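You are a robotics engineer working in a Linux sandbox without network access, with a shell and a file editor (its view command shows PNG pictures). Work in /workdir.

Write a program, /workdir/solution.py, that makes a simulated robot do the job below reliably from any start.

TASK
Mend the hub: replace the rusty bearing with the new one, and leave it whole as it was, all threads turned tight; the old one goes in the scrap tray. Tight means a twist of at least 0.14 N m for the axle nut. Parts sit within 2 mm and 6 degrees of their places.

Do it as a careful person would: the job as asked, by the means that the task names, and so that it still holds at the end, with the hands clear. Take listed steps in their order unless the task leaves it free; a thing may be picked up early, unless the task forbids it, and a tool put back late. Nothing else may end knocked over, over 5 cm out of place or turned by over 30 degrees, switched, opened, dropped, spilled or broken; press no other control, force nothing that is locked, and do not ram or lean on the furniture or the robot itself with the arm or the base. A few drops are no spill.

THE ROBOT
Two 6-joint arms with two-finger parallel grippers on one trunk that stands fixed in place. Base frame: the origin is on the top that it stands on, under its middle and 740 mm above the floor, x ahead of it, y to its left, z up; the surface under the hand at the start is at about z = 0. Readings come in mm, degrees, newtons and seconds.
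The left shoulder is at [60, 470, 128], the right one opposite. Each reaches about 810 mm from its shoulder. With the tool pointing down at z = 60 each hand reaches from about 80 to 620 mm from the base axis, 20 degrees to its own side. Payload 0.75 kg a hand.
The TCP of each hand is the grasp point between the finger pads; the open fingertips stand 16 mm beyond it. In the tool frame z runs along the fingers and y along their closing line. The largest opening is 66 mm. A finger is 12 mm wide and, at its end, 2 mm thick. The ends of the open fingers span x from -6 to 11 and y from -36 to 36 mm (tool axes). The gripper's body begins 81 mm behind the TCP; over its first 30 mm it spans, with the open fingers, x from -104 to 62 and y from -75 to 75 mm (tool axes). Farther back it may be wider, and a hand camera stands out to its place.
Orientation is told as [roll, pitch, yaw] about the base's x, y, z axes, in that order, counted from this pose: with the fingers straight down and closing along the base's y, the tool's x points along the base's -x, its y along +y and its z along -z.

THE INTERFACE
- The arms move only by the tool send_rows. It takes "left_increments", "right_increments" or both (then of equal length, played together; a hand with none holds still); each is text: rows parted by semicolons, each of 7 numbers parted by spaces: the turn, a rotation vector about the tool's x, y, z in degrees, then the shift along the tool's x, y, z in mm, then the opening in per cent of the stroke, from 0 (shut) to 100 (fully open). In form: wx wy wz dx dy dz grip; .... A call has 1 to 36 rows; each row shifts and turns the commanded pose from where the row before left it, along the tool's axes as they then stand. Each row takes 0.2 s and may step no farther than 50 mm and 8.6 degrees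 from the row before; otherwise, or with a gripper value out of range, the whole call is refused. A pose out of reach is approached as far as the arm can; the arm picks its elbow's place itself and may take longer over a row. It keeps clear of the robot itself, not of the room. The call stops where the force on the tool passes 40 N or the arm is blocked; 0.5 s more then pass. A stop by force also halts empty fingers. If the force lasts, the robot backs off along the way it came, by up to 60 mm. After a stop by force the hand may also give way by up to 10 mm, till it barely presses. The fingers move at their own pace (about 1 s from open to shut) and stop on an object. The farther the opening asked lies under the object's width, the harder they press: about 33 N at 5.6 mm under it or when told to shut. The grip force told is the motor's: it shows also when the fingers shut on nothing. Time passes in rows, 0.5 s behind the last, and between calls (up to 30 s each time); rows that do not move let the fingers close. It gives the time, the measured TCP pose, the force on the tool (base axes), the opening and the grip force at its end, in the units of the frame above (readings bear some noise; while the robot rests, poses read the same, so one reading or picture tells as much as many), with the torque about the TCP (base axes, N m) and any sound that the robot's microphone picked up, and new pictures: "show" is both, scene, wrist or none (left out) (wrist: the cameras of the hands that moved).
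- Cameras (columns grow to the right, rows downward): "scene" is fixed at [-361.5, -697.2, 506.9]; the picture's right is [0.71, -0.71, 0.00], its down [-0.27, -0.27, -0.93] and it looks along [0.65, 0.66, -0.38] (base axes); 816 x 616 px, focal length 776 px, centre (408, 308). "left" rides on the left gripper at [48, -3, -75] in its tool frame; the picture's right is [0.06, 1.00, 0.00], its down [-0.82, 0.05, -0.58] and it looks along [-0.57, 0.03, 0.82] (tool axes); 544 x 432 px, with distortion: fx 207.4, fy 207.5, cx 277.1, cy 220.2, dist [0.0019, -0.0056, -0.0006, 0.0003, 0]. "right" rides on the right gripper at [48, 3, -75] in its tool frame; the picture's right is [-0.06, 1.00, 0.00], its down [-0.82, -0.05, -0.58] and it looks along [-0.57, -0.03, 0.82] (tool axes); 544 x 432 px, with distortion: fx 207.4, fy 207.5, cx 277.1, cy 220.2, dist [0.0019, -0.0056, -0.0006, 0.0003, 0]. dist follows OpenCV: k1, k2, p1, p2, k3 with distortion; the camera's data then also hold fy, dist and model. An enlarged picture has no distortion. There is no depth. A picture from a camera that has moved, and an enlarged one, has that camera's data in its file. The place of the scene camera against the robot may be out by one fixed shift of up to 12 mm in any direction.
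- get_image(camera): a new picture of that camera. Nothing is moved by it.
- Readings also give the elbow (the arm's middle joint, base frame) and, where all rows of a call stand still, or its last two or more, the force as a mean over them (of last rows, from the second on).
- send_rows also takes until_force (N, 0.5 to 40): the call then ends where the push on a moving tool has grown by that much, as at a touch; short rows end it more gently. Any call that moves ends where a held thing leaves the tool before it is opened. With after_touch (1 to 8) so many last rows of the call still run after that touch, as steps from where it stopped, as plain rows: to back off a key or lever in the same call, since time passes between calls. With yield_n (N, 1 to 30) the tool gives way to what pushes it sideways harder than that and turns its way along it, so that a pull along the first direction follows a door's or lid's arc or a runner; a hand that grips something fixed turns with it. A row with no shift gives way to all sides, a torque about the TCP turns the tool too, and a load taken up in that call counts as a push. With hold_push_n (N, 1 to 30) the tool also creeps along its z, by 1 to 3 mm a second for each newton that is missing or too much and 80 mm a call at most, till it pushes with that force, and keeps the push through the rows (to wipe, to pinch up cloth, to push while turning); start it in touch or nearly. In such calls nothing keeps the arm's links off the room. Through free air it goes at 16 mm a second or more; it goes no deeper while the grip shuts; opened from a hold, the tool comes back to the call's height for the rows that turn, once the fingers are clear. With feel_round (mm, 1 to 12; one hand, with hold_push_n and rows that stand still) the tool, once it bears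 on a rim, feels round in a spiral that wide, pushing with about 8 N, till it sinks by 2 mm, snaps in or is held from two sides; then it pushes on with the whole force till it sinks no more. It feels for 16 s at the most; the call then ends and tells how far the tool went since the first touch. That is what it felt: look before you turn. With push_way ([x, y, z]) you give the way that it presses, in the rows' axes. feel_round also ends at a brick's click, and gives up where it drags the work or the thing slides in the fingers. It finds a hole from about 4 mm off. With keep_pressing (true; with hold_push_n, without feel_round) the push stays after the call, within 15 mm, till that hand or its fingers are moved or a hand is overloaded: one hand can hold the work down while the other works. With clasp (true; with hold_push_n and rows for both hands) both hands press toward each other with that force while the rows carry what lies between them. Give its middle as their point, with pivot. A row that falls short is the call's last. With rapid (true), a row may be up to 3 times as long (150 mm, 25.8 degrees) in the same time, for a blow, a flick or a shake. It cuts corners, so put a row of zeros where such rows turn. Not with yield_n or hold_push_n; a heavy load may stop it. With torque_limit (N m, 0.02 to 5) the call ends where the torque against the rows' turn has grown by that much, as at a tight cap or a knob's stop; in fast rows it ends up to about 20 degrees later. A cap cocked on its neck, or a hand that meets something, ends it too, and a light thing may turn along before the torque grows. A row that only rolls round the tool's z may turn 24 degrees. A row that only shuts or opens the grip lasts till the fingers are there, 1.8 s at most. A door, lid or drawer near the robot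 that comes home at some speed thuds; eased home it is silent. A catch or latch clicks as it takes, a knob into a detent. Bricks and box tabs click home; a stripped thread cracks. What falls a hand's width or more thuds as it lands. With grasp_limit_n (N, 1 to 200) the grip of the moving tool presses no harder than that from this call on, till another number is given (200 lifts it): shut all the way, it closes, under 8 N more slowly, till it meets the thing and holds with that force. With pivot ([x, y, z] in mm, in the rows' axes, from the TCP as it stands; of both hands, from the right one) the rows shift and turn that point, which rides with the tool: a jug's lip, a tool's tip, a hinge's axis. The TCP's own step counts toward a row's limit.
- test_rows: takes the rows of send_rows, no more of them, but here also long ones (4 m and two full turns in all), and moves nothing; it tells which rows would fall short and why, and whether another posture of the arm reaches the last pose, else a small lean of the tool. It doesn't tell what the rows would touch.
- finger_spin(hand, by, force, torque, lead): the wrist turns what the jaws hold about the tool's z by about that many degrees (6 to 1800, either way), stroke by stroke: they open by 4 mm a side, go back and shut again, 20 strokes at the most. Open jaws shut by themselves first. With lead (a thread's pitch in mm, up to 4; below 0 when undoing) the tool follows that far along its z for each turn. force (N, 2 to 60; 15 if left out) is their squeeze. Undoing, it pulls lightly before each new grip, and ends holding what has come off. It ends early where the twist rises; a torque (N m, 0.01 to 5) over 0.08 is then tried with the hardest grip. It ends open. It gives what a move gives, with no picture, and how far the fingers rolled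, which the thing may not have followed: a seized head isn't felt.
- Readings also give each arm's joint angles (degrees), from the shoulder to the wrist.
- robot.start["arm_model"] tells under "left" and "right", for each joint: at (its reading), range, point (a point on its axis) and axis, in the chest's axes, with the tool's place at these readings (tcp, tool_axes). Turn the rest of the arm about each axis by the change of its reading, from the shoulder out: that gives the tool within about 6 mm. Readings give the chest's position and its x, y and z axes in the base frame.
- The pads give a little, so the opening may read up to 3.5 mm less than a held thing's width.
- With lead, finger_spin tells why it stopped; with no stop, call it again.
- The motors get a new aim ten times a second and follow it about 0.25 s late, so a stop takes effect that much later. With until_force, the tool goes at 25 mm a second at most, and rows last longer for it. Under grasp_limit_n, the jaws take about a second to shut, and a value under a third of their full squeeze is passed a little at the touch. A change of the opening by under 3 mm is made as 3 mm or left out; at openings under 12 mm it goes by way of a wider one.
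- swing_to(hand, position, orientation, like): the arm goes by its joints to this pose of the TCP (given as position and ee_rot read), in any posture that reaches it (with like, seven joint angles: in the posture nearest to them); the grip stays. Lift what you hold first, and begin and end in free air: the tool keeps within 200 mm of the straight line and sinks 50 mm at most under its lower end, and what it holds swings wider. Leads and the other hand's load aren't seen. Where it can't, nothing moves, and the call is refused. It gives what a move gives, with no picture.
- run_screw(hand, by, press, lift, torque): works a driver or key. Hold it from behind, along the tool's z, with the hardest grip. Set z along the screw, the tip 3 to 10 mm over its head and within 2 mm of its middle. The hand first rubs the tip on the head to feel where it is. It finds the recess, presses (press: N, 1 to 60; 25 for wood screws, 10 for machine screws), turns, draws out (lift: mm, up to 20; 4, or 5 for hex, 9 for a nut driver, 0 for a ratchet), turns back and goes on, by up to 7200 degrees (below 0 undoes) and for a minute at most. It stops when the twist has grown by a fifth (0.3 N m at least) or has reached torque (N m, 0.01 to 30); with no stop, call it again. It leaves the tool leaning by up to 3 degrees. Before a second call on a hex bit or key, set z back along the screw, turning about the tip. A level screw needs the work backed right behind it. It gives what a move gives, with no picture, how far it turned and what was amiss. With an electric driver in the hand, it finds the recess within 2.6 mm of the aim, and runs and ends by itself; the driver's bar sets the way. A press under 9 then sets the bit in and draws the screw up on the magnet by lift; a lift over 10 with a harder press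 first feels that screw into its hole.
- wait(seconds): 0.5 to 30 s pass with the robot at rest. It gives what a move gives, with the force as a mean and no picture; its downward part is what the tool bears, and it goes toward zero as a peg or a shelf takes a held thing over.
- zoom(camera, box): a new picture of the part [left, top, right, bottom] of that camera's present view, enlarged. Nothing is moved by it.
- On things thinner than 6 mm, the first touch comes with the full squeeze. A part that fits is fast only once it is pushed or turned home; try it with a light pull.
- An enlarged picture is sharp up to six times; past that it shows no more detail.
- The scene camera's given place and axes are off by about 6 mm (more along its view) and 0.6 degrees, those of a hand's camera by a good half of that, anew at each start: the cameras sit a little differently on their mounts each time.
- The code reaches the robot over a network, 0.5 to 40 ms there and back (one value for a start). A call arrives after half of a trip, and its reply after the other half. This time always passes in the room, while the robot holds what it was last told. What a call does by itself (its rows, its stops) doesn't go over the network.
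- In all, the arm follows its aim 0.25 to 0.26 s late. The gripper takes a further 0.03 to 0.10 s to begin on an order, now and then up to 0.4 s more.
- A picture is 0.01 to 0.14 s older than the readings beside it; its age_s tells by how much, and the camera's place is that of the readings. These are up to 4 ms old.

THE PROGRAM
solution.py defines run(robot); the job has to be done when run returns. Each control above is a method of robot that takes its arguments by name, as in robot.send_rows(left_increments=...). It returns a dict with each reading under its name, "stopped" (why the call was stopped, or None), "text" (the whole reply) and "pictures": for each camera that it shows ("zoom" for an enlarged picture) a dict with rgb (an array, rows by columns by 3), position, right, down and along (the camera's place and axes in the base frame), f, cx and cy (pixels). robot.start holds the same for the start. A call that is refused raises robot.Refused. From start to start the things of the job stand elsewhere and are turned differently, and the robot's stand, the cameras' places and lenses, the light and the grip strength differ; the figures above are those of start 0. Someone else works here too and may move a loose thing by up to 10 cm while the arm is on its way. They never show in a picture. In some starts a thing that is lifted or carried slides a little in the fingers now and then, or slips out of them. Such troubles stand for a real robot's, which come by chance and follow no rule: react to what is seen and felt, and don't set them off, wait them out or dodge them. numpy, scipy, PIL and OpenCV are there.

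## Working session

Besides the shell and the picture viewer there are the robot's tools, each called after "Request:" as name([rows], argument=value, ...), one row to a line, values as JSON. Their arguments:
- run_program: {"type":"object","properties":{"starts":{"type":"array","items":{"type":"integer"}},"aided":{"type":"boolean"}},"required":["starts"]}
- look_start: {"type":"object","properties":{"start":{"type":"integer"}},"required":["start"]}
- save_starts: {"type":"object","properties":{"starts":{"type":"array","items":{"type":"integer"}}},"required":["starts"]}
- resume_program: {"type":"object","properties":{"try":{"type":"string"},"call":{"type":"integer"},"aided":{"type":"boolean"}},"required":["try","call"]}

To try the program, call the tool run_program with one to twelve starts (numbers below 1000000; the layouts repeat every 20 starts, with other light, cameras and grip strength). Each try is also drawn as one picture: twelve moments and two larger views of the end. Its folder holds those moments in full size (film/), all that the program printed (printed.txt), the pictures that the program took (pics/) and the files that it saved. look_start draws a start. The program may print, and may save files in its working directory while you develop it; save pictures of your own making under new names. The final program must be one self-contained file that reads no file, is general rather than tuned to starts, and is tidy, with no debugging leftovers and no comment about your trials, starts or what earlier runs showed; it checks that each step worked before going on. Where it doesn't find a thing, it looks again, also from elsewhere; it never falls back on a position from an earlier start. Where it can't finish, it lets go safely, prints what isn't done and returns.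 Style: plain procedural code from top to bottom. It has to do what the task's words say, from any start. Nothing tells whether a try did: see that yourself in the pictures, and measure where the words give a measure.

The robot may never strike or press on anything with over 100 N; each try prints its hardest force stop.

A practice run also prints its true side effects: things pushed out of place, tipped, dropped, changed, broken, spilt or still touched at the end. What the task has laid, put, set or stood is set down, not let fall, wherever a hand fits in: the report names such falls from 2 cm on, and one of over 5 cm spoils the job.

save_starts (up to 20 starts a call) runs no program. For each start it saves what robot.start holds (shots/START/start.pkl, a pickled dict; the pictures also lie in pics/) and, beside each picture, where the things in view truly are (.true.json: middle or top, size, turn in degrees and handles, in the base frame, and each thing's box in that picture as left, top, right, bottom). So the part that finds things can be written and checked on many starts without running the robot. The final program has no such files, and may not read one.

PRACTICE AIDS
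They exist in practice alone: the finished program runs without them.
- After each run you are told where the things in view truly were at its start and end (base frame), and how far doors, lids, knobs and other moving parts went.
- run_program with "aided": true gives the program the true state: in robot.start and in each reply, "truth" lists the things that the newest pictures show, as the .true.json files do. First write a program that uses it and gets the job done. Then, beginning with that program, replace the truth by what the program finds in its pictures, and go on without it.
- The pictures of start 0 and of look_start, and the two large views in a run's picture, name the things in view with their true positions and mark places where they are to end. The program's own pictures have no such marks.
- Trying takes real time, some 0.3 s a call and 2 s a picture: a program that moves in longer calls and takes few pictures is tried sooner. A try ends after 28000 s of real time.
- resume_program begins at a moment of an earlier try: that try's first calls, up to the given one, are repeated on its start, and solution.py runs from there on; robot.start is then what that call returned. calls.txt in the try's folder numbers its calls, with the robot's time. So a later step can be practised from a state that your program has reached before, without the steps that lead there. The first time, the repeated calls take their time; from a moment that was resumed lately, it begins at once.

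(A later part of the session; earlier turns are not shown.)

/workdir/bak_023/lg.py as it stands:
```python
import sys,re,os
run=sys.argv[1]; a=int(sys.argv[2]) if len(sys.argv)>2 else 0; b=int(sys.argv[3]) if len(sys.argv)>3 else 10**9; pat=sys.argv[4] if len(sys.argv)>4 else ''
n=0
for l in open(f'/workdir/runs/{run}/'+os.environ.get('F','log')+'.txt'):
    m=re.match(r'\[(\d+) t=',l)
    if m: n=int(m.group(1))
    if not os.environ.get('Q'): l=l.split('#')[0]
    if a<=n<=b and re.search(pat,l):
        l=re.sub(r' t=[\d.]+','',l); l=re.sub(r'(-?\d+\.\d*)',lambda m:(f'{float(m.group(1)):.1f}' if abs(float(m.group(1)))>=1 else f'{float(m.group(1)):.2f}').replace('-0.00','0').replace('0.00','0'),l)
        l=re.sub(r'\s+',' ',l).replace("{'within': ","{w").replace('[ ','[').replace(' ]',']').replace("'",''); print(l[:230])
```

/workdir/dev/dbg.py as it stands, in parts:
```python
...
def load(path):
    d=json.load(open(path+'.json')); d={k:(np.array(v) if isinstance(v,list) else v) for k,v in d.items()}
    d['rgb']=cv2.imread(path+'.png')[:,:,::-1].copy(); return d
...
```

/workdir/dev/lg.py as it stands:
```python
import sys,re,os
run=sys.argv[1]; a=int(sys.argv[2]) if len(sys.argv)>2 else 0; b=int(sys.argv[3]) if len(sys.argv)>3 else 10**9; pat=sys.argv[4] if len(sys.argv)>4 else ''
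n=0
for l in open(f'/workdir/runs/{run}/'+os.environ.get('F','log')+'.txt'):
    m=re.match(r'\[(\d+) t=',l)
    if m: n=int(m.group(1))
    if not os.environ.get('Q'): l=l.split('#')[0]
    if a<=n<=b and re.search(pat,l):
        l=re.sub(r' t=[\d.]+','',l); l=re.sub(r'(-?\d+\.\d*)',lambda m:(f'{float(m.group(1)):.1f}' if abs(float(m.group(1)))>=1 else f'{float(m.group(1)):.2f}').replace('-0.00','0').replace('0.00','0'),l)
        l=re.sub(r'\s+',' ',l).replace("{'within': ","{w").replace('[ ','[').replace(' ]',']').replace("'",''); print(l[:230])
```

Request:
run_program(starts=[200,202,204,205,206,207,208,210,211,212], aided=true)

```text
start 200: the program ran to its end; ended at 955 s after 797 calls; force stops 0; side effects: none; picture: runs/024_start200/film.png
truly, at the start (base frame, mm): new bearing middle [134.0, -224.0, 8.0], turned 44.0 degrees; trailer hub middle [175.0, -100.0, 67.0], turned -90.0 degrees; dust cap middle [175.0, -100.0, 100.0], turned -90.0 degrees; scrap tray top [205.0, 130.0, 4.0], turned -90.0 degrees; leaflet middle [533.0, -214.0, 133.0], turned -90.0 degrees; fuse holder middle [270.0, 645.0, 10.0], turned -90.0 degrees
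truly, at the end (base frame, mm): trailer hub middle [174.0, -100.0, 67.0], turned -95.0 degrees; dust cap middle [174.0, -100.0, 100.0], turned -47.0 degrees; rusty bearing middle [206.0, 110.0, 12.0], turned -88.0 degrees; scrap tray top [205.0, 130.0, 4.0], turned -90.0 degrees; scrap tray middle [205.0, 130.0, 14.0], turned -90.0 degrees; fuse holder middle [270.0, 645.0, 10.0], turned -90.0 degrees; leaflet middle [533.0, -214.0, 133.0], turned -90.0 degrees
[560] outer bearing: it slipped out of the fingers /small 304 -233 8 t0 y-120
[797] The hub is mended. /dust  174 -100 100 t0 y-47

start 202: the program ran to its end; ended at 19 s after 21 calls; force stops 0; side effects: none; picture: runs/024_start202/film.png
truly, at the start (base frame, mm): new bearing middle [140.0, -231.0, 8.0], turned -54.0 degrees; trailer hub middle [175.0, -100.0, 67.0], turned -90.0 degrees; dust cap middle [175.0, -100.0, 100.0], turned -90.0 degrees; scrap tray top [205.0, 130.0, 4.0], turned -90.0 degrees; leaflet middle [473.0, -102.0, 133.0], turned -96.0 degrees; scrap tray middle [205.0, 130.0, 14.0], turned -90.0 degrees; pushrod middle [280.0, -640.0, 42.0], turned -90.0 degrees; pushrod middle [280.0, -680.0, 42.0], turned -90.0 degrees; pushrod middle [280.0, -720.0, 42.0], turned -90.0 degrees; rocker arm middle [166.0, -670.0, 8.0], turned -90.0 degrees
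truly, at the end (base frame, mm): new bearing middle [140.0, -231.0, 8.0], turned -54.0 degrees; trailer hub middle [175.0, -100.0, 67.0], turned -90.0 degrees; dust cap middle [175.0, -100.0, 100.0], turned -90.0 degrees; scrap tray top [205.0, 130.0, 4.0], turned -90.0 degrees; leaflet middle [473.0, -102.0, 133.0], turned -96.0 degrees; scrap tray middle [205.0, 130.0, 14.0], turned -90.0 degrees
[21] Stopped: the arm did not get through (it fell short). Not done: take off the dust cap, take off the axle nut, take off the washer, take off the outer bearing, take off the hub, take off the rusty bearing, put on the new bearing, put on the hub, put on the outer bearing, put on the washer, put on the axle nut, put on the dust cap. /new b 140 -231 8 t0 y-54

start 204: the program ran to its end; ended at 1236 s after 1015 calls; force stops 0; side effects: none; picture: runs/024_start204/film.png
truly, at the start (base frame, mm): new bearing middle [79.0, -324.0, 8.0], turned 51.0 degrees; trailer hub middle [175.0, -100.0, 67.0], turned -90.0 degrees; dust cap middle [175.0, -100.0, 100.0], turned -90.0 degrees; scrap tray top [205.0, 130.0, 4.0], turned -90.0 degrees; fuse holder middle [270.0, 645.0, 10.0], turned -90.0 degrees; pushrod middle [280.0, -640.0, 42.0], turned -90.0 degrees; pushrod middle [280.0, -680.0, 42.0], turned -90.0 degrees; leaflet middle [567.0, -127.0, 133.0], turned -92.0 degrees; pushrod middle [280.0, -720.0, 42.0], turned -90.0 degrees; rocker arm middle [166.0, -670.0, 8.0], turned -90.0 degrees
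truly, at the end (base frame, mm): trailer hub middle [175.0, -100.0, 67.0], turned -78.0 degrees; dust cap middle [175.0, -100.0, 100.0], turned -119.0 degrees; rusty bearing middle [207.0, 109.0, 12.0], turned -88.0 degrees; scrap tray top [205.0, 130.0, 4.0], turned -90.0 degrees; scrap tray middle [205.0, 130.0, 14.0], turned -90.0 degrees; fuse holder middle [270.0, 645.0, 10.0], turned -90.0 degrees; leaflet middle [567.0, -127.0, 133.0], turned -92.0 degrees
[509] new bearing: it does not go down to its seat /new b 175 -100 123 t1 y32
[614] new bearing: it does not go down to its seat /new b 175 -99 122 t1 y59
[705] hub: it is not where it was /trail 374 -81 20 t0 y-127
[1015] The hub is mended. /dust  175 -100 100 t0 y-119

start 205: the program ran to its end; ended at 895 s after 752 calls; force stops 0; side effects: none; picture: runs/024_start205/film.png
truly, at the start (base frame, mm): new bearing middle [222.0, -214.0, 8.0], turned -7.0 degrees; trailer hub middle [175.0, -100.0, 67.0], turned -90.0 degrees; dust cap middle [175.0, -100.0, 100.0], turned -90.0 degrees; scrap tray top [205.0, 130.0, 4.0], turned -90.0 degrees; fuse holder middle [270.0, 645.0, 10.0], turned -90.0 degrees; leaflet middle [434.0, -36.0, 133.0], turned -100.0 degrees; pushrod middle [280.0, -640.0, 42.0], turned -90.0 degrees; pushrod middle [280.0, -680.0, 42.0], turned -90.0 degrees; pushrod middle [280.0, -720.0, 42.0], turned -90.0 degrees
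truly, at the end (base frame, mm): trailer hub middle [176.0, -99.0, 67.0], turned -88.0 degrees; dust cap middle [176.0, -99.0, 100.0], turned -91.0 degrees; rusty bearing middle [205.0, 110.0, 12.0], turned -88.0 degrees; scrap tray top [205.0, 130.0, 4.0], turned -90.0 degrees; leaflet middle [437.0, -36.0, 133.0], turned -99.0 degrees; scrap tray middle [205.0, 130.0, 14.0], turned -90.0 degrees; fuse holder middle [270.0, 645.0, 10.0], turned -90.0 degrees
[752] The hub is mended. /dust  176 -99 100 t0 y-91

start 206: the program ran to its end; ended at 938 s after 782 calls; force stops 0; side effects: none; picture: runs/024_start206/film.png
truly, at the start (base frame, mm): new bearing middle [69.0, -329.0, 8.0], turned 136.0 degrees; trailer hub middle [175.0, -100.0, 67.0], turned -90.0 degrees; dust cap middle [175.0, -100.0, 100.0], turned -90.0 degrees; scrap tray top [205.0, 130.0, 4.0], turned -90.0 degrees; leaflet middle [540.0, -258.0, 133.0], turned -69.0 degrees; fuse holder middle [270.0, 645.0, 10.0], turned -90.0 degrees; pushrod middle [280.0, -640.0, 42.0], turned -90.0 degrees; pushrod middle [280.0, -680.0, 42.0], turned -90.0 degrees; pushrod middle [280.0, -720.0, 42.0], turned -90.0 degrees
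truly, at the end (base frame, mm): trailer hub middle [175.0, -99.0, 67.0], turned -91.0 degrees; dust cap middle [175.0, -99.0, 100.0], turned -106.0 degrees; rusty bearing middle [203.0, 111.0, 12.0], turned -89.0 degrees; scrap tray top [205.0, 130.0, 4.0], turned -90.0 degrees; scrap tray middle [205.0, 130.0, 14.0], turned -90.0 degrees; fuse holder middle [270.0, 645.0, 10.0], turned -90.0 degrees; leaflet middle [540.0, -258.0, 133.0], turned -69.0 degrees
[782] The hub is mended. /dust  175 -99 100 t0 y-106

start 207: the program ran to its end; ended at 916 s after 762 calls; force stops 0; side effects: none; picture: runs/024_start207/film.png
truly, at the start (base frame, mm): new bearing middle [67.0, -114.0, 8.0], turned -28.0 degrees; trailer hub middle [175.0, -200.0, 67.0], turned -90.0 degrees; dust cap middle [175.0, -200.0, 100.0], turned -90.0 degrees; scrap tray top [205.0, 30.0, 4.0], turned -90.0 degrees; fuse holder middle [270.0, 545.0, 10.0], turned -90.0 degrees; leaflet middle [527.0, -296.0, 133.0], turned -100.0 degrees; pushrod middle [280.0, -740.0, 42.0], turned -90.0 degrees; pushrod middle [280.0, -780.0, 42.0], turned -90.0 degrees; leaflet middle [624.0, 780.0, 133.0], turned -90.0 degrees; pushrod middle [280.0, -820.0, 42.0], turned -90.0 degrees
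truly, at the end (base frame, mm): trailer hub middle [175.0, -200.0, 67.0], turned -97.0 degrees; dust cap middle [175.0, -200.0, 100.0], turned -126.0 degrees; rusty bearing middle [204.0, 17.0, 12.0], turned -77.0 degrees; scrap tray top [205.0, 30.0, 4.0], turned -90.0 degrees; fuse holder middle [270.0, 545.0, 10.0], turned -90.0 degrees; scrap tray middle [205.0, 30.0, 14.0], turned -90.0 degrees; leaflet middle [527.0, -296.0, 133.0], turned -100.0 degrees; leaflet middle [624.0, 780.0, 133.0], turned -90.0 degrees
[762] The hub is mended. /dust  175 -200 100 t0 y-126

start 208: the program ran to its end; ended at 953 s after 791 calls; force stops 0; side effects: none; picture: runs/024_start208/film.png
truly, at the start (base frame, mm): new bearing middle [65.0, -155.0, 8.0], turned 58.0 degrees; trailer hub middle [175.0, -100.0, 67.0], turned -90.0 degrees; dust cap middle [175.0, -100.0, 100.0], turned -90.0 degrees; leaflet middle [459.0, -88.0, 133.0], turned -73.0 degrees; fuse holder middle [270.0, 645.0, 10.0], turned -90.0 degrees; pushrod middle [280.0, -640.0, 42.0], turned -90.0 degrees
truly, at the end (base frame, mm): trailer hub middle [175.0, -99.0, 67.0], turned -91.0 degrees; dust cap middle [175.0, -99.0, 100.0], turned -46.0 degrees; rusty bearing middle [204.0, 109.0, 12.0], turned -89.0 degrees; scrap tray top [205.0, 130.0, 4.0], turned -90.0 degrees; leaflet middle [459.0, -88.0, 133.0], turned -73.0 degrees; scrap tray middle [205.0, 130.0, 14.0], turned -90.0 degrees; fuse holder middle [270.0, 645.0, 10.0], turned -90.0 degrees
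[791] The hub is mended. /dust  175 -99 100 t0 y-46

start 210: the program ran to its end; ended at 939 s after 801 calls; force stops 0; side effects: none; picture: runs/024_start210/film.png
truly, at the start (base frame, mm): new bearing middle [186.0, -289.0, 8.0], turned -83.0 degrees; trailer hub middle [175.0, -100.0, 67.0], turned -90.0 degrees; dust cap middle [175.0, -100.0, 100.0], turned -90.0 degrees; scrap tray top [205.0, 130.0, 4.0], turned -90.0 degrees; fuse holder middle [270.0, 645.0, 10.0], turned -90.0 degrees; leaflet middle [515.0, -175.0, 133.0], turned -70.0 degrees; pushrod middle [280.0, -640.0, 42.0], turned -90.0 degrees; pushrod middle [280.0, -680.0, 42.0], turned -90.0 degrees
truly, at the end (base frame, mm): trailer hub middle [175.0, -99.0, 67.0], turned -75.0 degrees; dust cap middle [175.0, -99.0, 100.0], turned -47.0 degrees; rusty bearing middle [205.0, 109.0, 12.0], turned -85.0 degrees; scrap tray top [205.0, 130.0, 4.0], turned -90.0 degrees; scrap tray middle [205.0, 130.0, 14.0], turned -90.0 degrees; fuse holder middle [270.0, 645.0, 10.0], turned -90.0 degrees; leaflet middle [515.0, -175.0, 133.0], turned -70.0 degrees
[713] axle nut: it slipped out of the fingers /axle  175 -100 105 t0 y-33
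[801] The hub is mended. /dust  175 -99 100 t0 y-47

start 211: the program ran to its end; ended at 19 s after 21 calls; force stops 0; side effects: none; picture: runs/024_start211/film.png
truly, at the start (base frame, mm): new bearing middle [278.0, -122.0, 8.0], turned -124.0 degrees; trailer hub middle [175.0, -100.0, 67.0], turned -90.0 degrees; dust cap middle [175.0, -100.0, 100.0], turned -90.0 degrees; scrap tray top [205.0, 130.0, 4.0], turned -90.0 degrees; leaflet middle [470.0, -38.0, 133.0], turned -99.0 degrees; scrap tray middle [205.0, 130.0, 14.0], turned -90.0 degrees
truly, at the end (base frame, mm): new bearing middle [278.0, -122.0, 8.0], turned -124.0 degrees; trailer hub middle [175.0, -100.0, 67.0], turned -90.0 degrees; dust cap middle [175.0, -100.0, 100.0], turned -90.0 degrees; scrap tray top [205.0, 130.0, 4.0], turned -90.0 degrees; leaflet middle [470.0, -38.0, 133.0], turned -99.0 degrees; scrap tray middle [205.0, 130.0, 14.0], turned -90.0 degrees
[21] Stopped: the arm did not get through (it fell short). Not done: take off the dust cap, take off the axle nut, take off the washer, take off the outer bearing, take off the hub, take off the rusty bearing, put on the new bearing, put on the hub, put on the outer bearing, put on the washer, put on the axle nut, put on the dust cap. /new b 278 -122 8 t0 y-124

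start 212: the program ran to its end; ended at 1038 s after 899 calls; force stops 0; side effects: none; picture: runs/024_start212/film.png
truly, at the start (base frame, mm): new bearing middle [-8.0, -349.0, 8.0], turned -22.0 degrees; trailer hub middle [175.0, -200.0, 67.0], turned -90.0 degrees; dust cap middle [175.0, -200.0, 100.0], turned -90.0 degrees; scrap tray top [205.0, 30.0, 4.0], turned -90.0 degrees; leaflet middle [517.0, -338.0, 133.0], turned -78.0 degrees; fuse holder middle [270.0, 545.0, 10.0], turned -90.0 degrees; pushrod middle [280.0, -740.0, 42.0], turned -90.0 degrees; pushrod middle [280.0, -780.0, 42.0], turned -90.0 degrees; pushrod middle [280.0, -820.0, 42.0], turned -90.0 degrees; leaflet middle [624.0, 780.0, 133.0], turned -90.0 degrees; rocker arm middle [166.0, -770.0, 8.0], turned -90.0 degrees
truly, at the end (base frame, mm): trailer hub middle [175.0, -199.0, 67.0], turned -83.0 degrees; dust cap middle [175.0, -199.0, 100.0], turned -53.0 degrees; rusty bearing middle [206.0, 6.0, 12.0], turned -84.0 degrees; scrap tray top [205.0, 30.0, 4.0], turned -90.0 degrees; fuse holder middle [270.0, 545.0, 10.0], turned -90.0 degrees; scrap tray middle [205.0, 30.0, 14.0], turned -90.0 degrees; leaflet middle [528.0, -337.0, 133.0], turned -80.0 degrees; leaflet middle [624.0, 780.0, 133.0], turned -90.0 degrees
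[433] new bearing: it is not where it was /new b -8 -349 8 t0 y-22
[447] new bearing: it is not where it was /new b -8 -349 8 t0 y-22
[660] washer: it slipped out of the fingers /thrus 176 -200 96 t0 y-100
[698] washer: it slipped out of the fingers /thrus 175 -200 96 t0 y-97
[899] The hub is mended. /dust  175 -199 100 t0 y-53
```

```bash
cd /workdir/dev; python lg.py 024_start202 10 22 | cut -c1-200; F=steps Q=1 python lg.py 024_start202 15 22 | cut -c1-230; python lg.py 024_start211 16 22 | cut -c1-200; tail -5 ../runs/024_start202/calls.txt | cut -c1-300
```

```text
[10] view 5 
[11] move ([129.9 -245.5 170.0 0 0 -107.3]) {w6} -> 0 | tool [129.9 -245.2 171.0 -0.01 -0.57 -107.7] gap 66.0 F [1.9, 7.0, 4.1] 
[12] view 6 
[12] sight_unit ([174.1 -101.2 0 0 0 -0.83], 6) -> 0.61 
[13] view 7 
[14] move ([243.9 -249.5 200.0 0 0 -64.8]) {w6} -> 0 | tool [243.0 -249.5 200.2 0.31 0 -64.9] gap 66.0 F [-6.1, -5.5, -4.8] 
[15] view 8 
[15] sight_unit ([174.4 -101.9 0 0 0 -0.48], 6) -> 0.63 
[16] view 9 
[17] move ([289.1 -137.9 200.0 0 0 -17.3]) {w6} -> 0 | tool [290.4 -138.1 197.8 0.47 -0.06 -17.2] gap 66.0 F [-5.3, -9.8, -5.1] 
[18] view 10 
[18] sight_unit ([174.8 -101.5 0 0 0 -0.34], 6) -> 0.64 
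[19] view 11 
[20] roll (107.5) -> None | tool [243.7 -109.4 199.0 1.6 -0.54 -112.2] gap 66.0 F [-18.3, 4.2, -1.1] 
[21] move ([213.0 21.9 240.0 0 0 -107.3]) RAISED the arm did not get through (it fell short) /new b 140 -231 8 t0 y-54 
[21] PRINT Stopped: the arm did not get through (it fell short). Not done: take off the dust cap, take off the axle nut, take off the washer, take off the outer bearing, take off the hub, take off the
[17] 8 [290.4 -138.1 197.8 0.47 -0.06 -17.2] gap 66.0 F [-5.3, -9.8, -5.1] Tz -0.10 /new b 140 -231 8 t0 y-54 # [0.17 0.13 -0.82 0.52 0.17 -0.59] [0.37 -0.29 -0.04 -0.42 0.11 0.44] [1.0 1.0 -1.0 0 1.0 -1.0] 
[20] 6 [243.7 -109.4 199.0 1.6 -0.54 -112.2] gap 66.0 F [-18.3, 4.2, -1.1] Tz 2.6 /new b 140 -231 8 t0 y-54 # [-7.0 -0.01 -0.42 -0.74 -0.13 4.8] [-6.8 -0.44 0.37 -1.7 -0.25 -101.6] [1.0 1.0 -1.0 0 1.0 -1.0] 
[21] 7 [229.0 -74.2 207.0 1.6 0.36 -109.5] gap 66.0 F [-7.2, -16.5, -7.7] Tz 0.21 /new b 140 -231 8 t0 y-54 # [6.6 26.7 -51.3 -0.58 23.2 4.0] [6.5 26.5 -50.5 -1.3 23.0 4.2] [1.0 1.0 -1.0 -1.0 1.0 1.0] 
[16] view 9 
[17] move ([296.6 -140.6 200.0 0 0 -18.5]) {w6} -> 0 | tool [295.1 -140.6 200.9 0.43 -0.34 -18.4] gap 66.0 F [-5.3, -8.3, -4.4] 
[18] view 10 
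[18] sight_unit ([182.7 -99.5 0 0 0 -0.23], 6) -> 0.79 
[19] view 11 
[20] roll (107.1) -> None | tool [294.7 -138.7 201.1 0.56 -0.14 -124.2] gap 66.0 F [-1.1, -4.8, -0.50] 
[21] move ([223.9 20.7 240.0 0 0 -108.5]) RAISED the arm did not get through (it fell short) /new b 278 -122 8 t0 y-124 
[21] PRINT Stopped: the arm did not get through (it fell short). Not done: take off the dust cap, take off the axle nut, take off the washer, take off the outer bearing, take off the hub, take off the
17 15.9 s send_rows
18 15.9 s zoom
19 16.3 s get_image
20 18.0 s send_rows
21 19.2 s send_rows
```

```bash
cd /workdir/dev; python lg.py 024_start204 455 510 | grep -v view| cut -c1-200; F=steps python lg.py 024_start204 470 510 | cut -c1-130
```

```text
[460] move ([166.5 -92.6 133.5 1.4 4.7 -105.8]) {w0.50} -> 7 | tool [166.3 -93.0 133.4 1.4 4.8 -105.7] gap 42.8 F [-1.3, -3.1, -2.8] 
[484] creep ([166.5 -92.6 49.5 1.4 4.7 -105.8]) {give: 3.5, twist: 20} -> False | tool [166.8 -92.6 77.7 1.4 4.4 -105.1] gap 42.8 F [-0.20, 0.30, 1.6] 
[484] lower_on (new bearing) -> 14.1 
[509] creep ([166.8 -92.6 138.5 1.4 4.4 -105.1]) {give: 6, free: 2.5, twist: 20} -> True | tool [166.8 -92.9 138.3 1.6 4.3 -104.3] gap 42.8 F [0.20, -0.30, -4.8] 
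[509] lift (new bearing) -> None 
[509] PRINT new bearing: it does not go down to its seat /new b 175 -100 123 t1 y32 
[510] haul (new bearing, [20.2 -232.9 21.5 -0.71 4.8 -80.5]) -> None | tool [20.6 -232.1 52.8 -0.84 4.4 -80.9] gap 42.8 F [0.40, 7.5, -2.1] 
[470] 5 [166.8 -92.2 110.3 1.4 4.4 -104.9] gap 42.8 F [0.90, 3.1, 3.0] Tz 0.09 /new b 175 -100 95 t1 y32 
[471] 5 [167.2 -92.6 107.5 1.3 4.6 -105.3] gap 42.8 F [1.5, 2.8, 1.7] Tz 0.07 /new b 175 -100 92 t1 y32 
[472] 5 [166.7 -93.0 105.8 1.4 4.5 -104.8] gap 42.8 F [-1.0, 1.1, 0.70] Tz 0.11 /new b 175 -100 90 t1 y32 
[473] 5 [167.2 -93.0 103.2 1.4 4.7 -104.8] gap 42.8 F [-1.2, -3.3, 0] Tz 0.08 /new b 175 -100 88 t1 y32 
[474] 5 [167.4 -92.5 101.4 1.2 4.4 -105.2] gap 42.8 F [0.40, 0.90, 1.7] Tz 0.06 /new b 176 -100 86 t1 y32 
[475] 5 [167.4 -92.8 98.3 1.3 4.6 -105.0] gap 42.8 F [0.20, -0.30, 1.5] Tz 0.12 /new b 175 -100 83 t1 y32 
[476] 5 [167.0 -93.0 96.1 1.4 4.7 -104.9] gap 42.8 F [-0.90, -3.4, 0.60] Tz 0.07 /new b 175 -100 81 t1 y32 
[477] 5 [167.3 -92.9 94.3 1.3 4.5 -105.0] gap 42.8 F [-0.30, 0.60, 2.7] Tz 0.05 /new b 176 -100 79 t1 y32 
[478] 5 [166.8 -94.2 91.4 1.4 4.7 -105.0] gap 42.8 F [-0.80, -4.0, 0.10] Tz 0.05 /new b 175 -101 76 t1 y32 
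[479] 5 [167.2 -93.8 89.4 1.3 4.7 -105.2] gap 42.8 F [-0.70, -3.7, 0.10] Tz 0.11 /new b 175 -101 74 t1 y32 
[480] 5 [167.2 -92.9 86.4 1.4 4.5 -105.2] gap 42.8 F [-0.90, -1.3, -0.10] Tz 0.04 /new b 175 -100 71 t1 y32 
[481] 5 [167.3 -92.4 84.3 1.4 4.5 -105.1] gap 42.8 F [0, -0.70, 2.1] Tz 0.05 /new b 175 -100 69 t1 y32 
[482] 5 [167.1 -92.8 81.5 1.4 4.5 -104.9] gap 42.8 F [0.10, -0.40, 2.2] Tz 0.09 /new b 175 -100 66 t1 y32 
[483] 5 [166.9 -92.7 78.7 1.4 4.6 -104.8] gap 42.8 F [1.3, 4.2, 1.3] Tz 0.09 /new b 175 -100 63 t1 y32 
[484] 5 [166.8 -92.6 77.7 1.4 4.4 -105.1] gap 42.8 F [-0.20, 0.30, 1.6] Tz 0.09 /new b 175 -100 62 t1 y32 
[485] 5 [167.0 -91.8 84.8 1.4 4.1 -104.3] gap 42.8 F [-0.40, 2.3, -4.3] Tz 0.10 /new b 175 -99 69 t1 y33 
[486] 5 [166.6 -92.1 85.7 1.5 4.1 -104.5] gap 42.8 F [0.10, 0.30, -6.1] Tz 0.15 /new b 175 -99 70 t1 y32 
[487] 5 [167.2 -91.0 86.7 1.3 4.0 -104.2] gap 42.8 F [1.3, 4.0, -3.2] Tz 0.09 /new b 175 -98 71 t1 y33 
[488] 5 [167.1 -92.6 89.1 1.3 4.4 -104.5] gap 42.8 F [1.2, 3.3, -5.1] Tz 0.10 /new b 175 -100 73 t1 y32 
[489] 5 [166.8 -92.7 90.9 1.4 4.3 -104.2] gap 42.8 F [1.0, 4.1, -4.5] Tz 0.12 /new b 175 -100 75 t1 y33 
[490] 5 [166.7 -92.7 92.6 1.5 4.3 -104.2] gap 42.8 F [1.7, 4.7, -4.9] Tz 0.16 /new b 175 -100 77 t1 y33 
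[491] 5 [167.3 -92.8 94.0 1.4 4.4 -104.3] gap 42.8 F [-0.20, 2.0, -4.9] Tz 0.14 /new b 175 -100 79 t1 y32 
[492] 5 [167.0 -92.3 98.0 1.5 4.3 -104.2] gap 42.8 F [-0.80, 1.2, -5.8] Tz 0.10 /new b 175 -100 82 t1 y33 
[493] 5 [167.8 -92.3 100.0 1.2 4.4 -104.6] gap 42.8 F [1.1, 1.8, -4.0] Tz 0.06 /new b 176 -100 84 t1 y32 
[494] 5 [167.4 -93.0 102.6 1.4 4.3 -104.5] gap 42.8 F [0.30, 0, -5.2] Tz 0.03 /new b 175 -100 87 t1 y32 
[495] 5 [167.1 -93.3 104.1 1.4 4.3 -104.3] gap 42.8 F [2.0, 3.4, -3.3] Tz 0.10 /new b 175 -100 89 t1 y32 
[496] 5 [167.2 -92.0 107.1 1.5 4.2 -104.2] gap 42.8 F [1.2, 4.0, -3.7] Tz 0.12 /new b 175 -99 92 t1 y33 
[497] 5 [167.5 -91.5 109.1 1.5 4.3 -104.5] gap 42.8 F [1.4, 3.8, -4.0] Tz 0.09 /new b 176 -99 94 t1 y32 
[498] 5 [168.0 -91.8 112.2 1.3 4.2 -104.5] gap 42.8 F [2.0, 7.3, -2.4] Tz 0.05 /new b 176 -99 97 t1 y32 
[499] 5 [167.1 -93.1 113.9 1.5 4.5 -104.3] gap 42.8 F [0.60, 3.5, -3.4] Tz 0.08 /new b 175 -100 98 t1 y32 
[500] 5 [166.5 -93.8 116.8 1.6 4.4 -104.5] gap 42.8 F [0.20, 0, -4.5] Tz 0.14 /new b 175 -101 101 t1 y32 
[501] 5 [167.2 -92.9 119.5 1.5 4.4 -104.3] gap 42.8 F [-0.80, -3.3, -4.9] Tz 0.09 /new b 176 -100 104 t1 y32 
[502] 5 [167.2 -92.3 120.7 1.5 4.3 -104.2] gap 42.8 F [0.50, 0.90, -4.9] Tz 0.11 /new b 176 -100 105 t1 y32 
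[503] 5 [167.4 -93.0 123.6 1.5 4.5 -104.3] gap 42.8 F [1.8, 4.1, -4.3] Tz 0.11 /new b 176 -100 108 t1 y32 
[504] 5 [166.9 -93.1 125.6 1.6 4.4 -104.2] gap 42.8 F [-0.70, 0.50, -5.6] Tz 0.14 /new b 175 -100 110 t1 y32 
[505] 5 [167.5 -91.8 129.3 1.4 4.2 -104.3] gap 42.8 F [0.70, 1.6, -5.2] Tz 0.08 /new b 176 -99 114 t1 y32 
[506] 5 [167.3 -92.5 131.3 1.5 4.4 -104.4] gap 42.8 F [1.0, 1.3, -4.3] Tz 0.15 /new b 176 -100 116 t1 y32 
[507] 5 [167.4 -91.4 134.6 1.4 4.0 -104.3] gap 42.8 F [1.2, 7.3, -2.9] Tz 0.08 /new b 176 -99 119 t1 y32 
[508] 5 [167.2 -93.3 136.5 1.4 4.5 -104.5] gap 42.8 F [-0.10, -2.8, -5.6] Tz 0.05 /new b 176 -101 121 t1 y32 
[509] 5 [166.8 -92.9 138.3 1.6 4.3 -104.3] gap 42.8 F [0.20, -0.30, -4.8] Tz 0.10 /new b 175 -100 123 t1 y32 
[510] 14 [20.6 -232.1 52.8 -0.84 4.4 -80.9] gap 42.8 F [0.40, 7.5, -2.1] Tz 0.19 /new b 30 -239 38 t1 y56 
```

View /workdir/runs/024_start202/film.png

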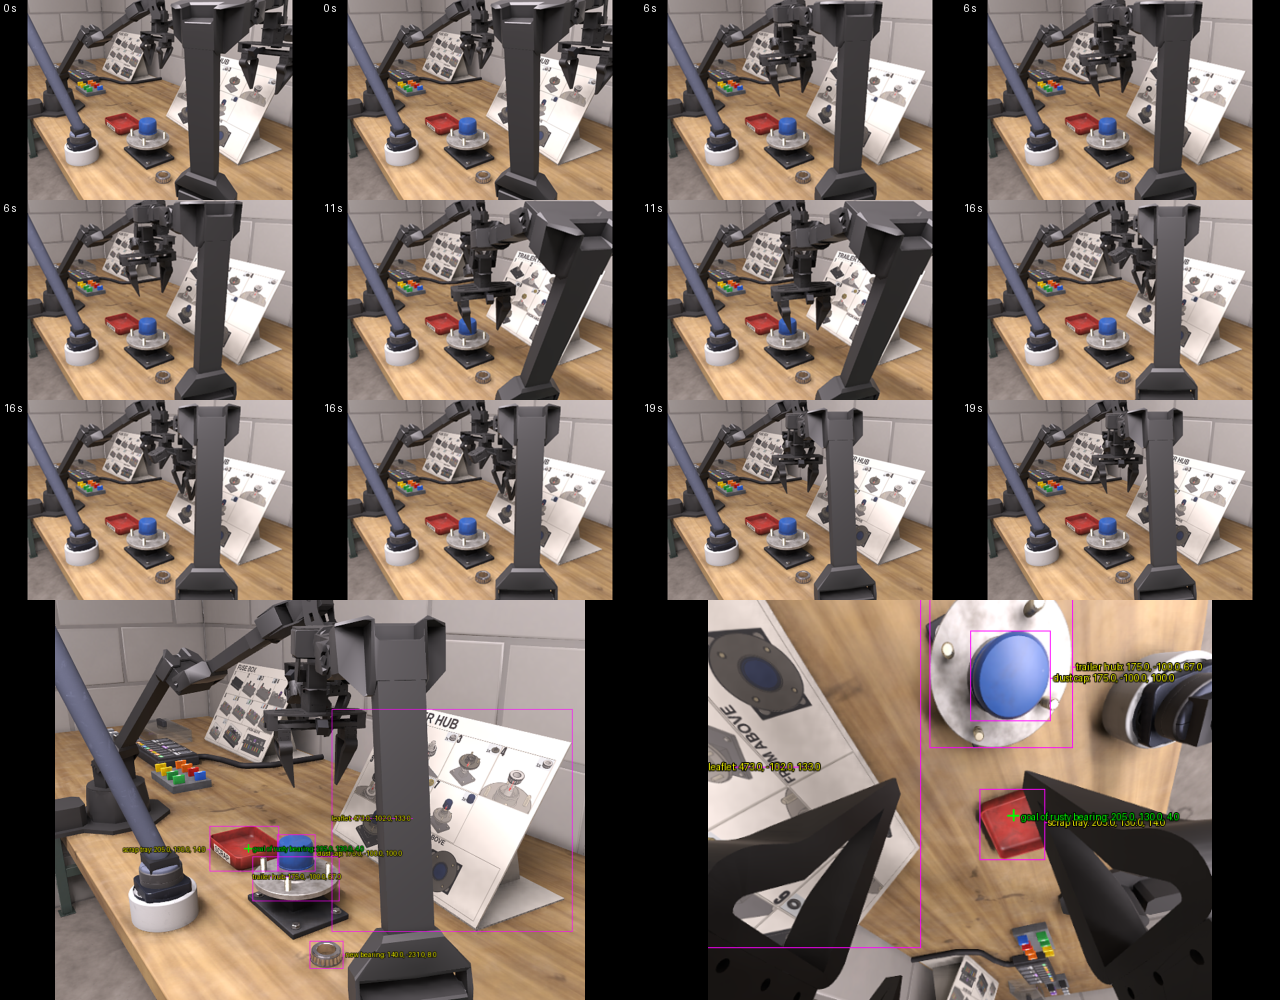

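```bash
cd /workdir/dev; head -4 ../runs/024_start202/calls.txt; head -4 ../runs/024_start211/calls.txt; head -4 ../runs/023_start102/calls.txt;  python lg.py 024_start202 0 3;python lg.py 024_start211 0 3; python - <<'EOF'
import pickle
for k in range(20):
    s=pickle.load(open(f'/workdir/shots/{k}/start.pkl','rb'))
    print(k,s['left_position'],s['left_ee_rot'],s['right_position'],s['right_ee_rot'],s['chest position'])
EOF
```

```text
1 0.8 s send_rows
2 3.5 s send_rows
3 3.6 s zoom
4 3.7 s get_image
1 1.1 s send_rows
2 3.8 s send_rows
3 3.8 s zoom
4 3.9 s get_image
1 2.8 s send_rows
2 2.8 s zoom
3 2.9 s get_image
4 4.9 s send_rows
[2] move ([150.0 -290.0 270.0 0 0 -116.5], 6) -> 0 | tool [149.9 -292.3 268.9 -0.45 0.23 -116.8] gap 66.0 F [2.8, 4.3, 4.5] 
[3] view 0 
[3] measure_mount () -> 1.0 
[2] move ([150.0 -290.0 270.0 0 0 -116.5], 6) -> 0 | tool [149.6 -291.8 269.9 -0.58 -0.27 -116.6] gap 66.0 F [3.7, 4.7, 4.4] 
[3] view 0 
[3] measure_mount () -> 1.0 
0 [288.0, 22.6, 260.2] [1.1, 0.6, -0.4] [354.9, -413.2, 314.2] [-0.1, 1.0, -0.1] [0.1, 0.0, 128.1]
1 [396.0, 468.6, 257.8] [0.1, 1.0, 0.0] [295.3, -336.2, 263.7] [-0.6, 0.8, 0.1] [-0.0, -0.1, 127.9]
2 [395.5, 470.1, 255.7] [0.1, 1.2, -0.3] [333.0, -425.1, 263.3] [-0.1, 0.9, 0.0] [0.1, -0.0, 128.3]
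3 [395.5, 470.9, 256.7] [0.0, 1.1, -0.1] [320.0, -421.1, 263.6] [-0.2, 0.9, 0.0] [-0.0, -0.1, 128.1]
4 [300.5, 468.8, 324.0] [0.1, 1.0, 0.0] [231.8, -348.9, 381.7] [-0.5, 0.7, 0.0] [-0.1, 0.0, 128.1]
5 [395.2, 470.5, 255.5] [0.0, 1.2, -0.2] [392.7, -309.3, 262.3] [-0.5, 0.9, 0.1] [-0.1, -0.2, 128.0]
6 [300.2, 471.0, 323.5] [0.0, 1.0, 0.0] [266.4, -356.1, 367.0] [-0.5, 0.8, -0.1] [0.0, 0.0, 128.1]
7 [300.1, 468.7, 324.5] [0.0, 0.9, -0.1] [316.6, -354.5, 331.3] [-0.5, 0.8, 0.0] [-0.3, 0.0, 128.1]
8 [300.2, 470.1, 315.6] [0.0, 0.9, -0.2] [298.5, -293.3, 321.2] [-0.5, 0.8, 0.2] [-0.1, -0.1, 127.9]
9 [344.6, 77.9, 260.3] [1.0, 0.8, -0.4] [281.9, -214.8, 319.9] [-0.7, 0.6, 0.2] [0.1, -0.0, 128.0]
10 [395.4, 469.4, 256.2] [0.2, 1.1, -0.5] [385.9, -436.8, 263.2] [0.0, 1.0, 0.1] [-0.1, -0.0, 128.0]
11 [286.2, 37.1, 260.4] [1.2, 0.6, -0.4] [338.2, -245.0, 262.7] [-0.7, 0.9, 0.3] [0.2, -0.0, 128.0]
12 [396.6, 469.2, 301.7] [0.1, 1.2, 0.1] [305.7, -407.5, 309.5] [-0.3, 0.9, -0.1] [-0.1, -0.1, 127.9]
13 [287.8, 21.3, 262.2] [0.6, 0.3, -0.4] [327.1, -354.8, 263.3] [-0.5, 0.9, 0.1] [-0.0, -0.0, 128.1]
14 [395.6, 468.0, 255.6] [0.1, 1.1, 0.0] [390.5, -457.9, 262.9] [0.0, 1.1, 0.1] [-0.2, 0.0, 127.8]
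15 [300.2, 469.9, 312.1] [0.0, 0.9, -0.3] [307.9, -345.7, 316.9] [-0.2, 1.0, 0.1] [0.0, 0.0, 128.0]
16 [300.2, 469.8, 314.4] [0.1, 0.9, -0.4] [287.1, -305.1, 320.3] [-0.6, 0.9, 0.1] [0.2, -0.2, 128.0]
17 [299.9, 469.8, 304.8] [0.1, 1.0, -0.4] [333.0, -355.2, 310.4] [-0.5, 0.9, -0.1] [-0.2, -0.1, 128.1]
18 [300.3, 469.6, 315.6] [0.1, 0.9, -0.5] [289.7, -302.5, 320.8] [-0.6, 0.7, 0.2] [0.1, 0.0, 128.0]
19 [300.0, 470.0, 318.6] [0.0, 0.9, 0.2] [316.6, -359.8, 322.9] [-0.4, 0.9, 0.0] [-0.0, 0.2, 127.9]
```

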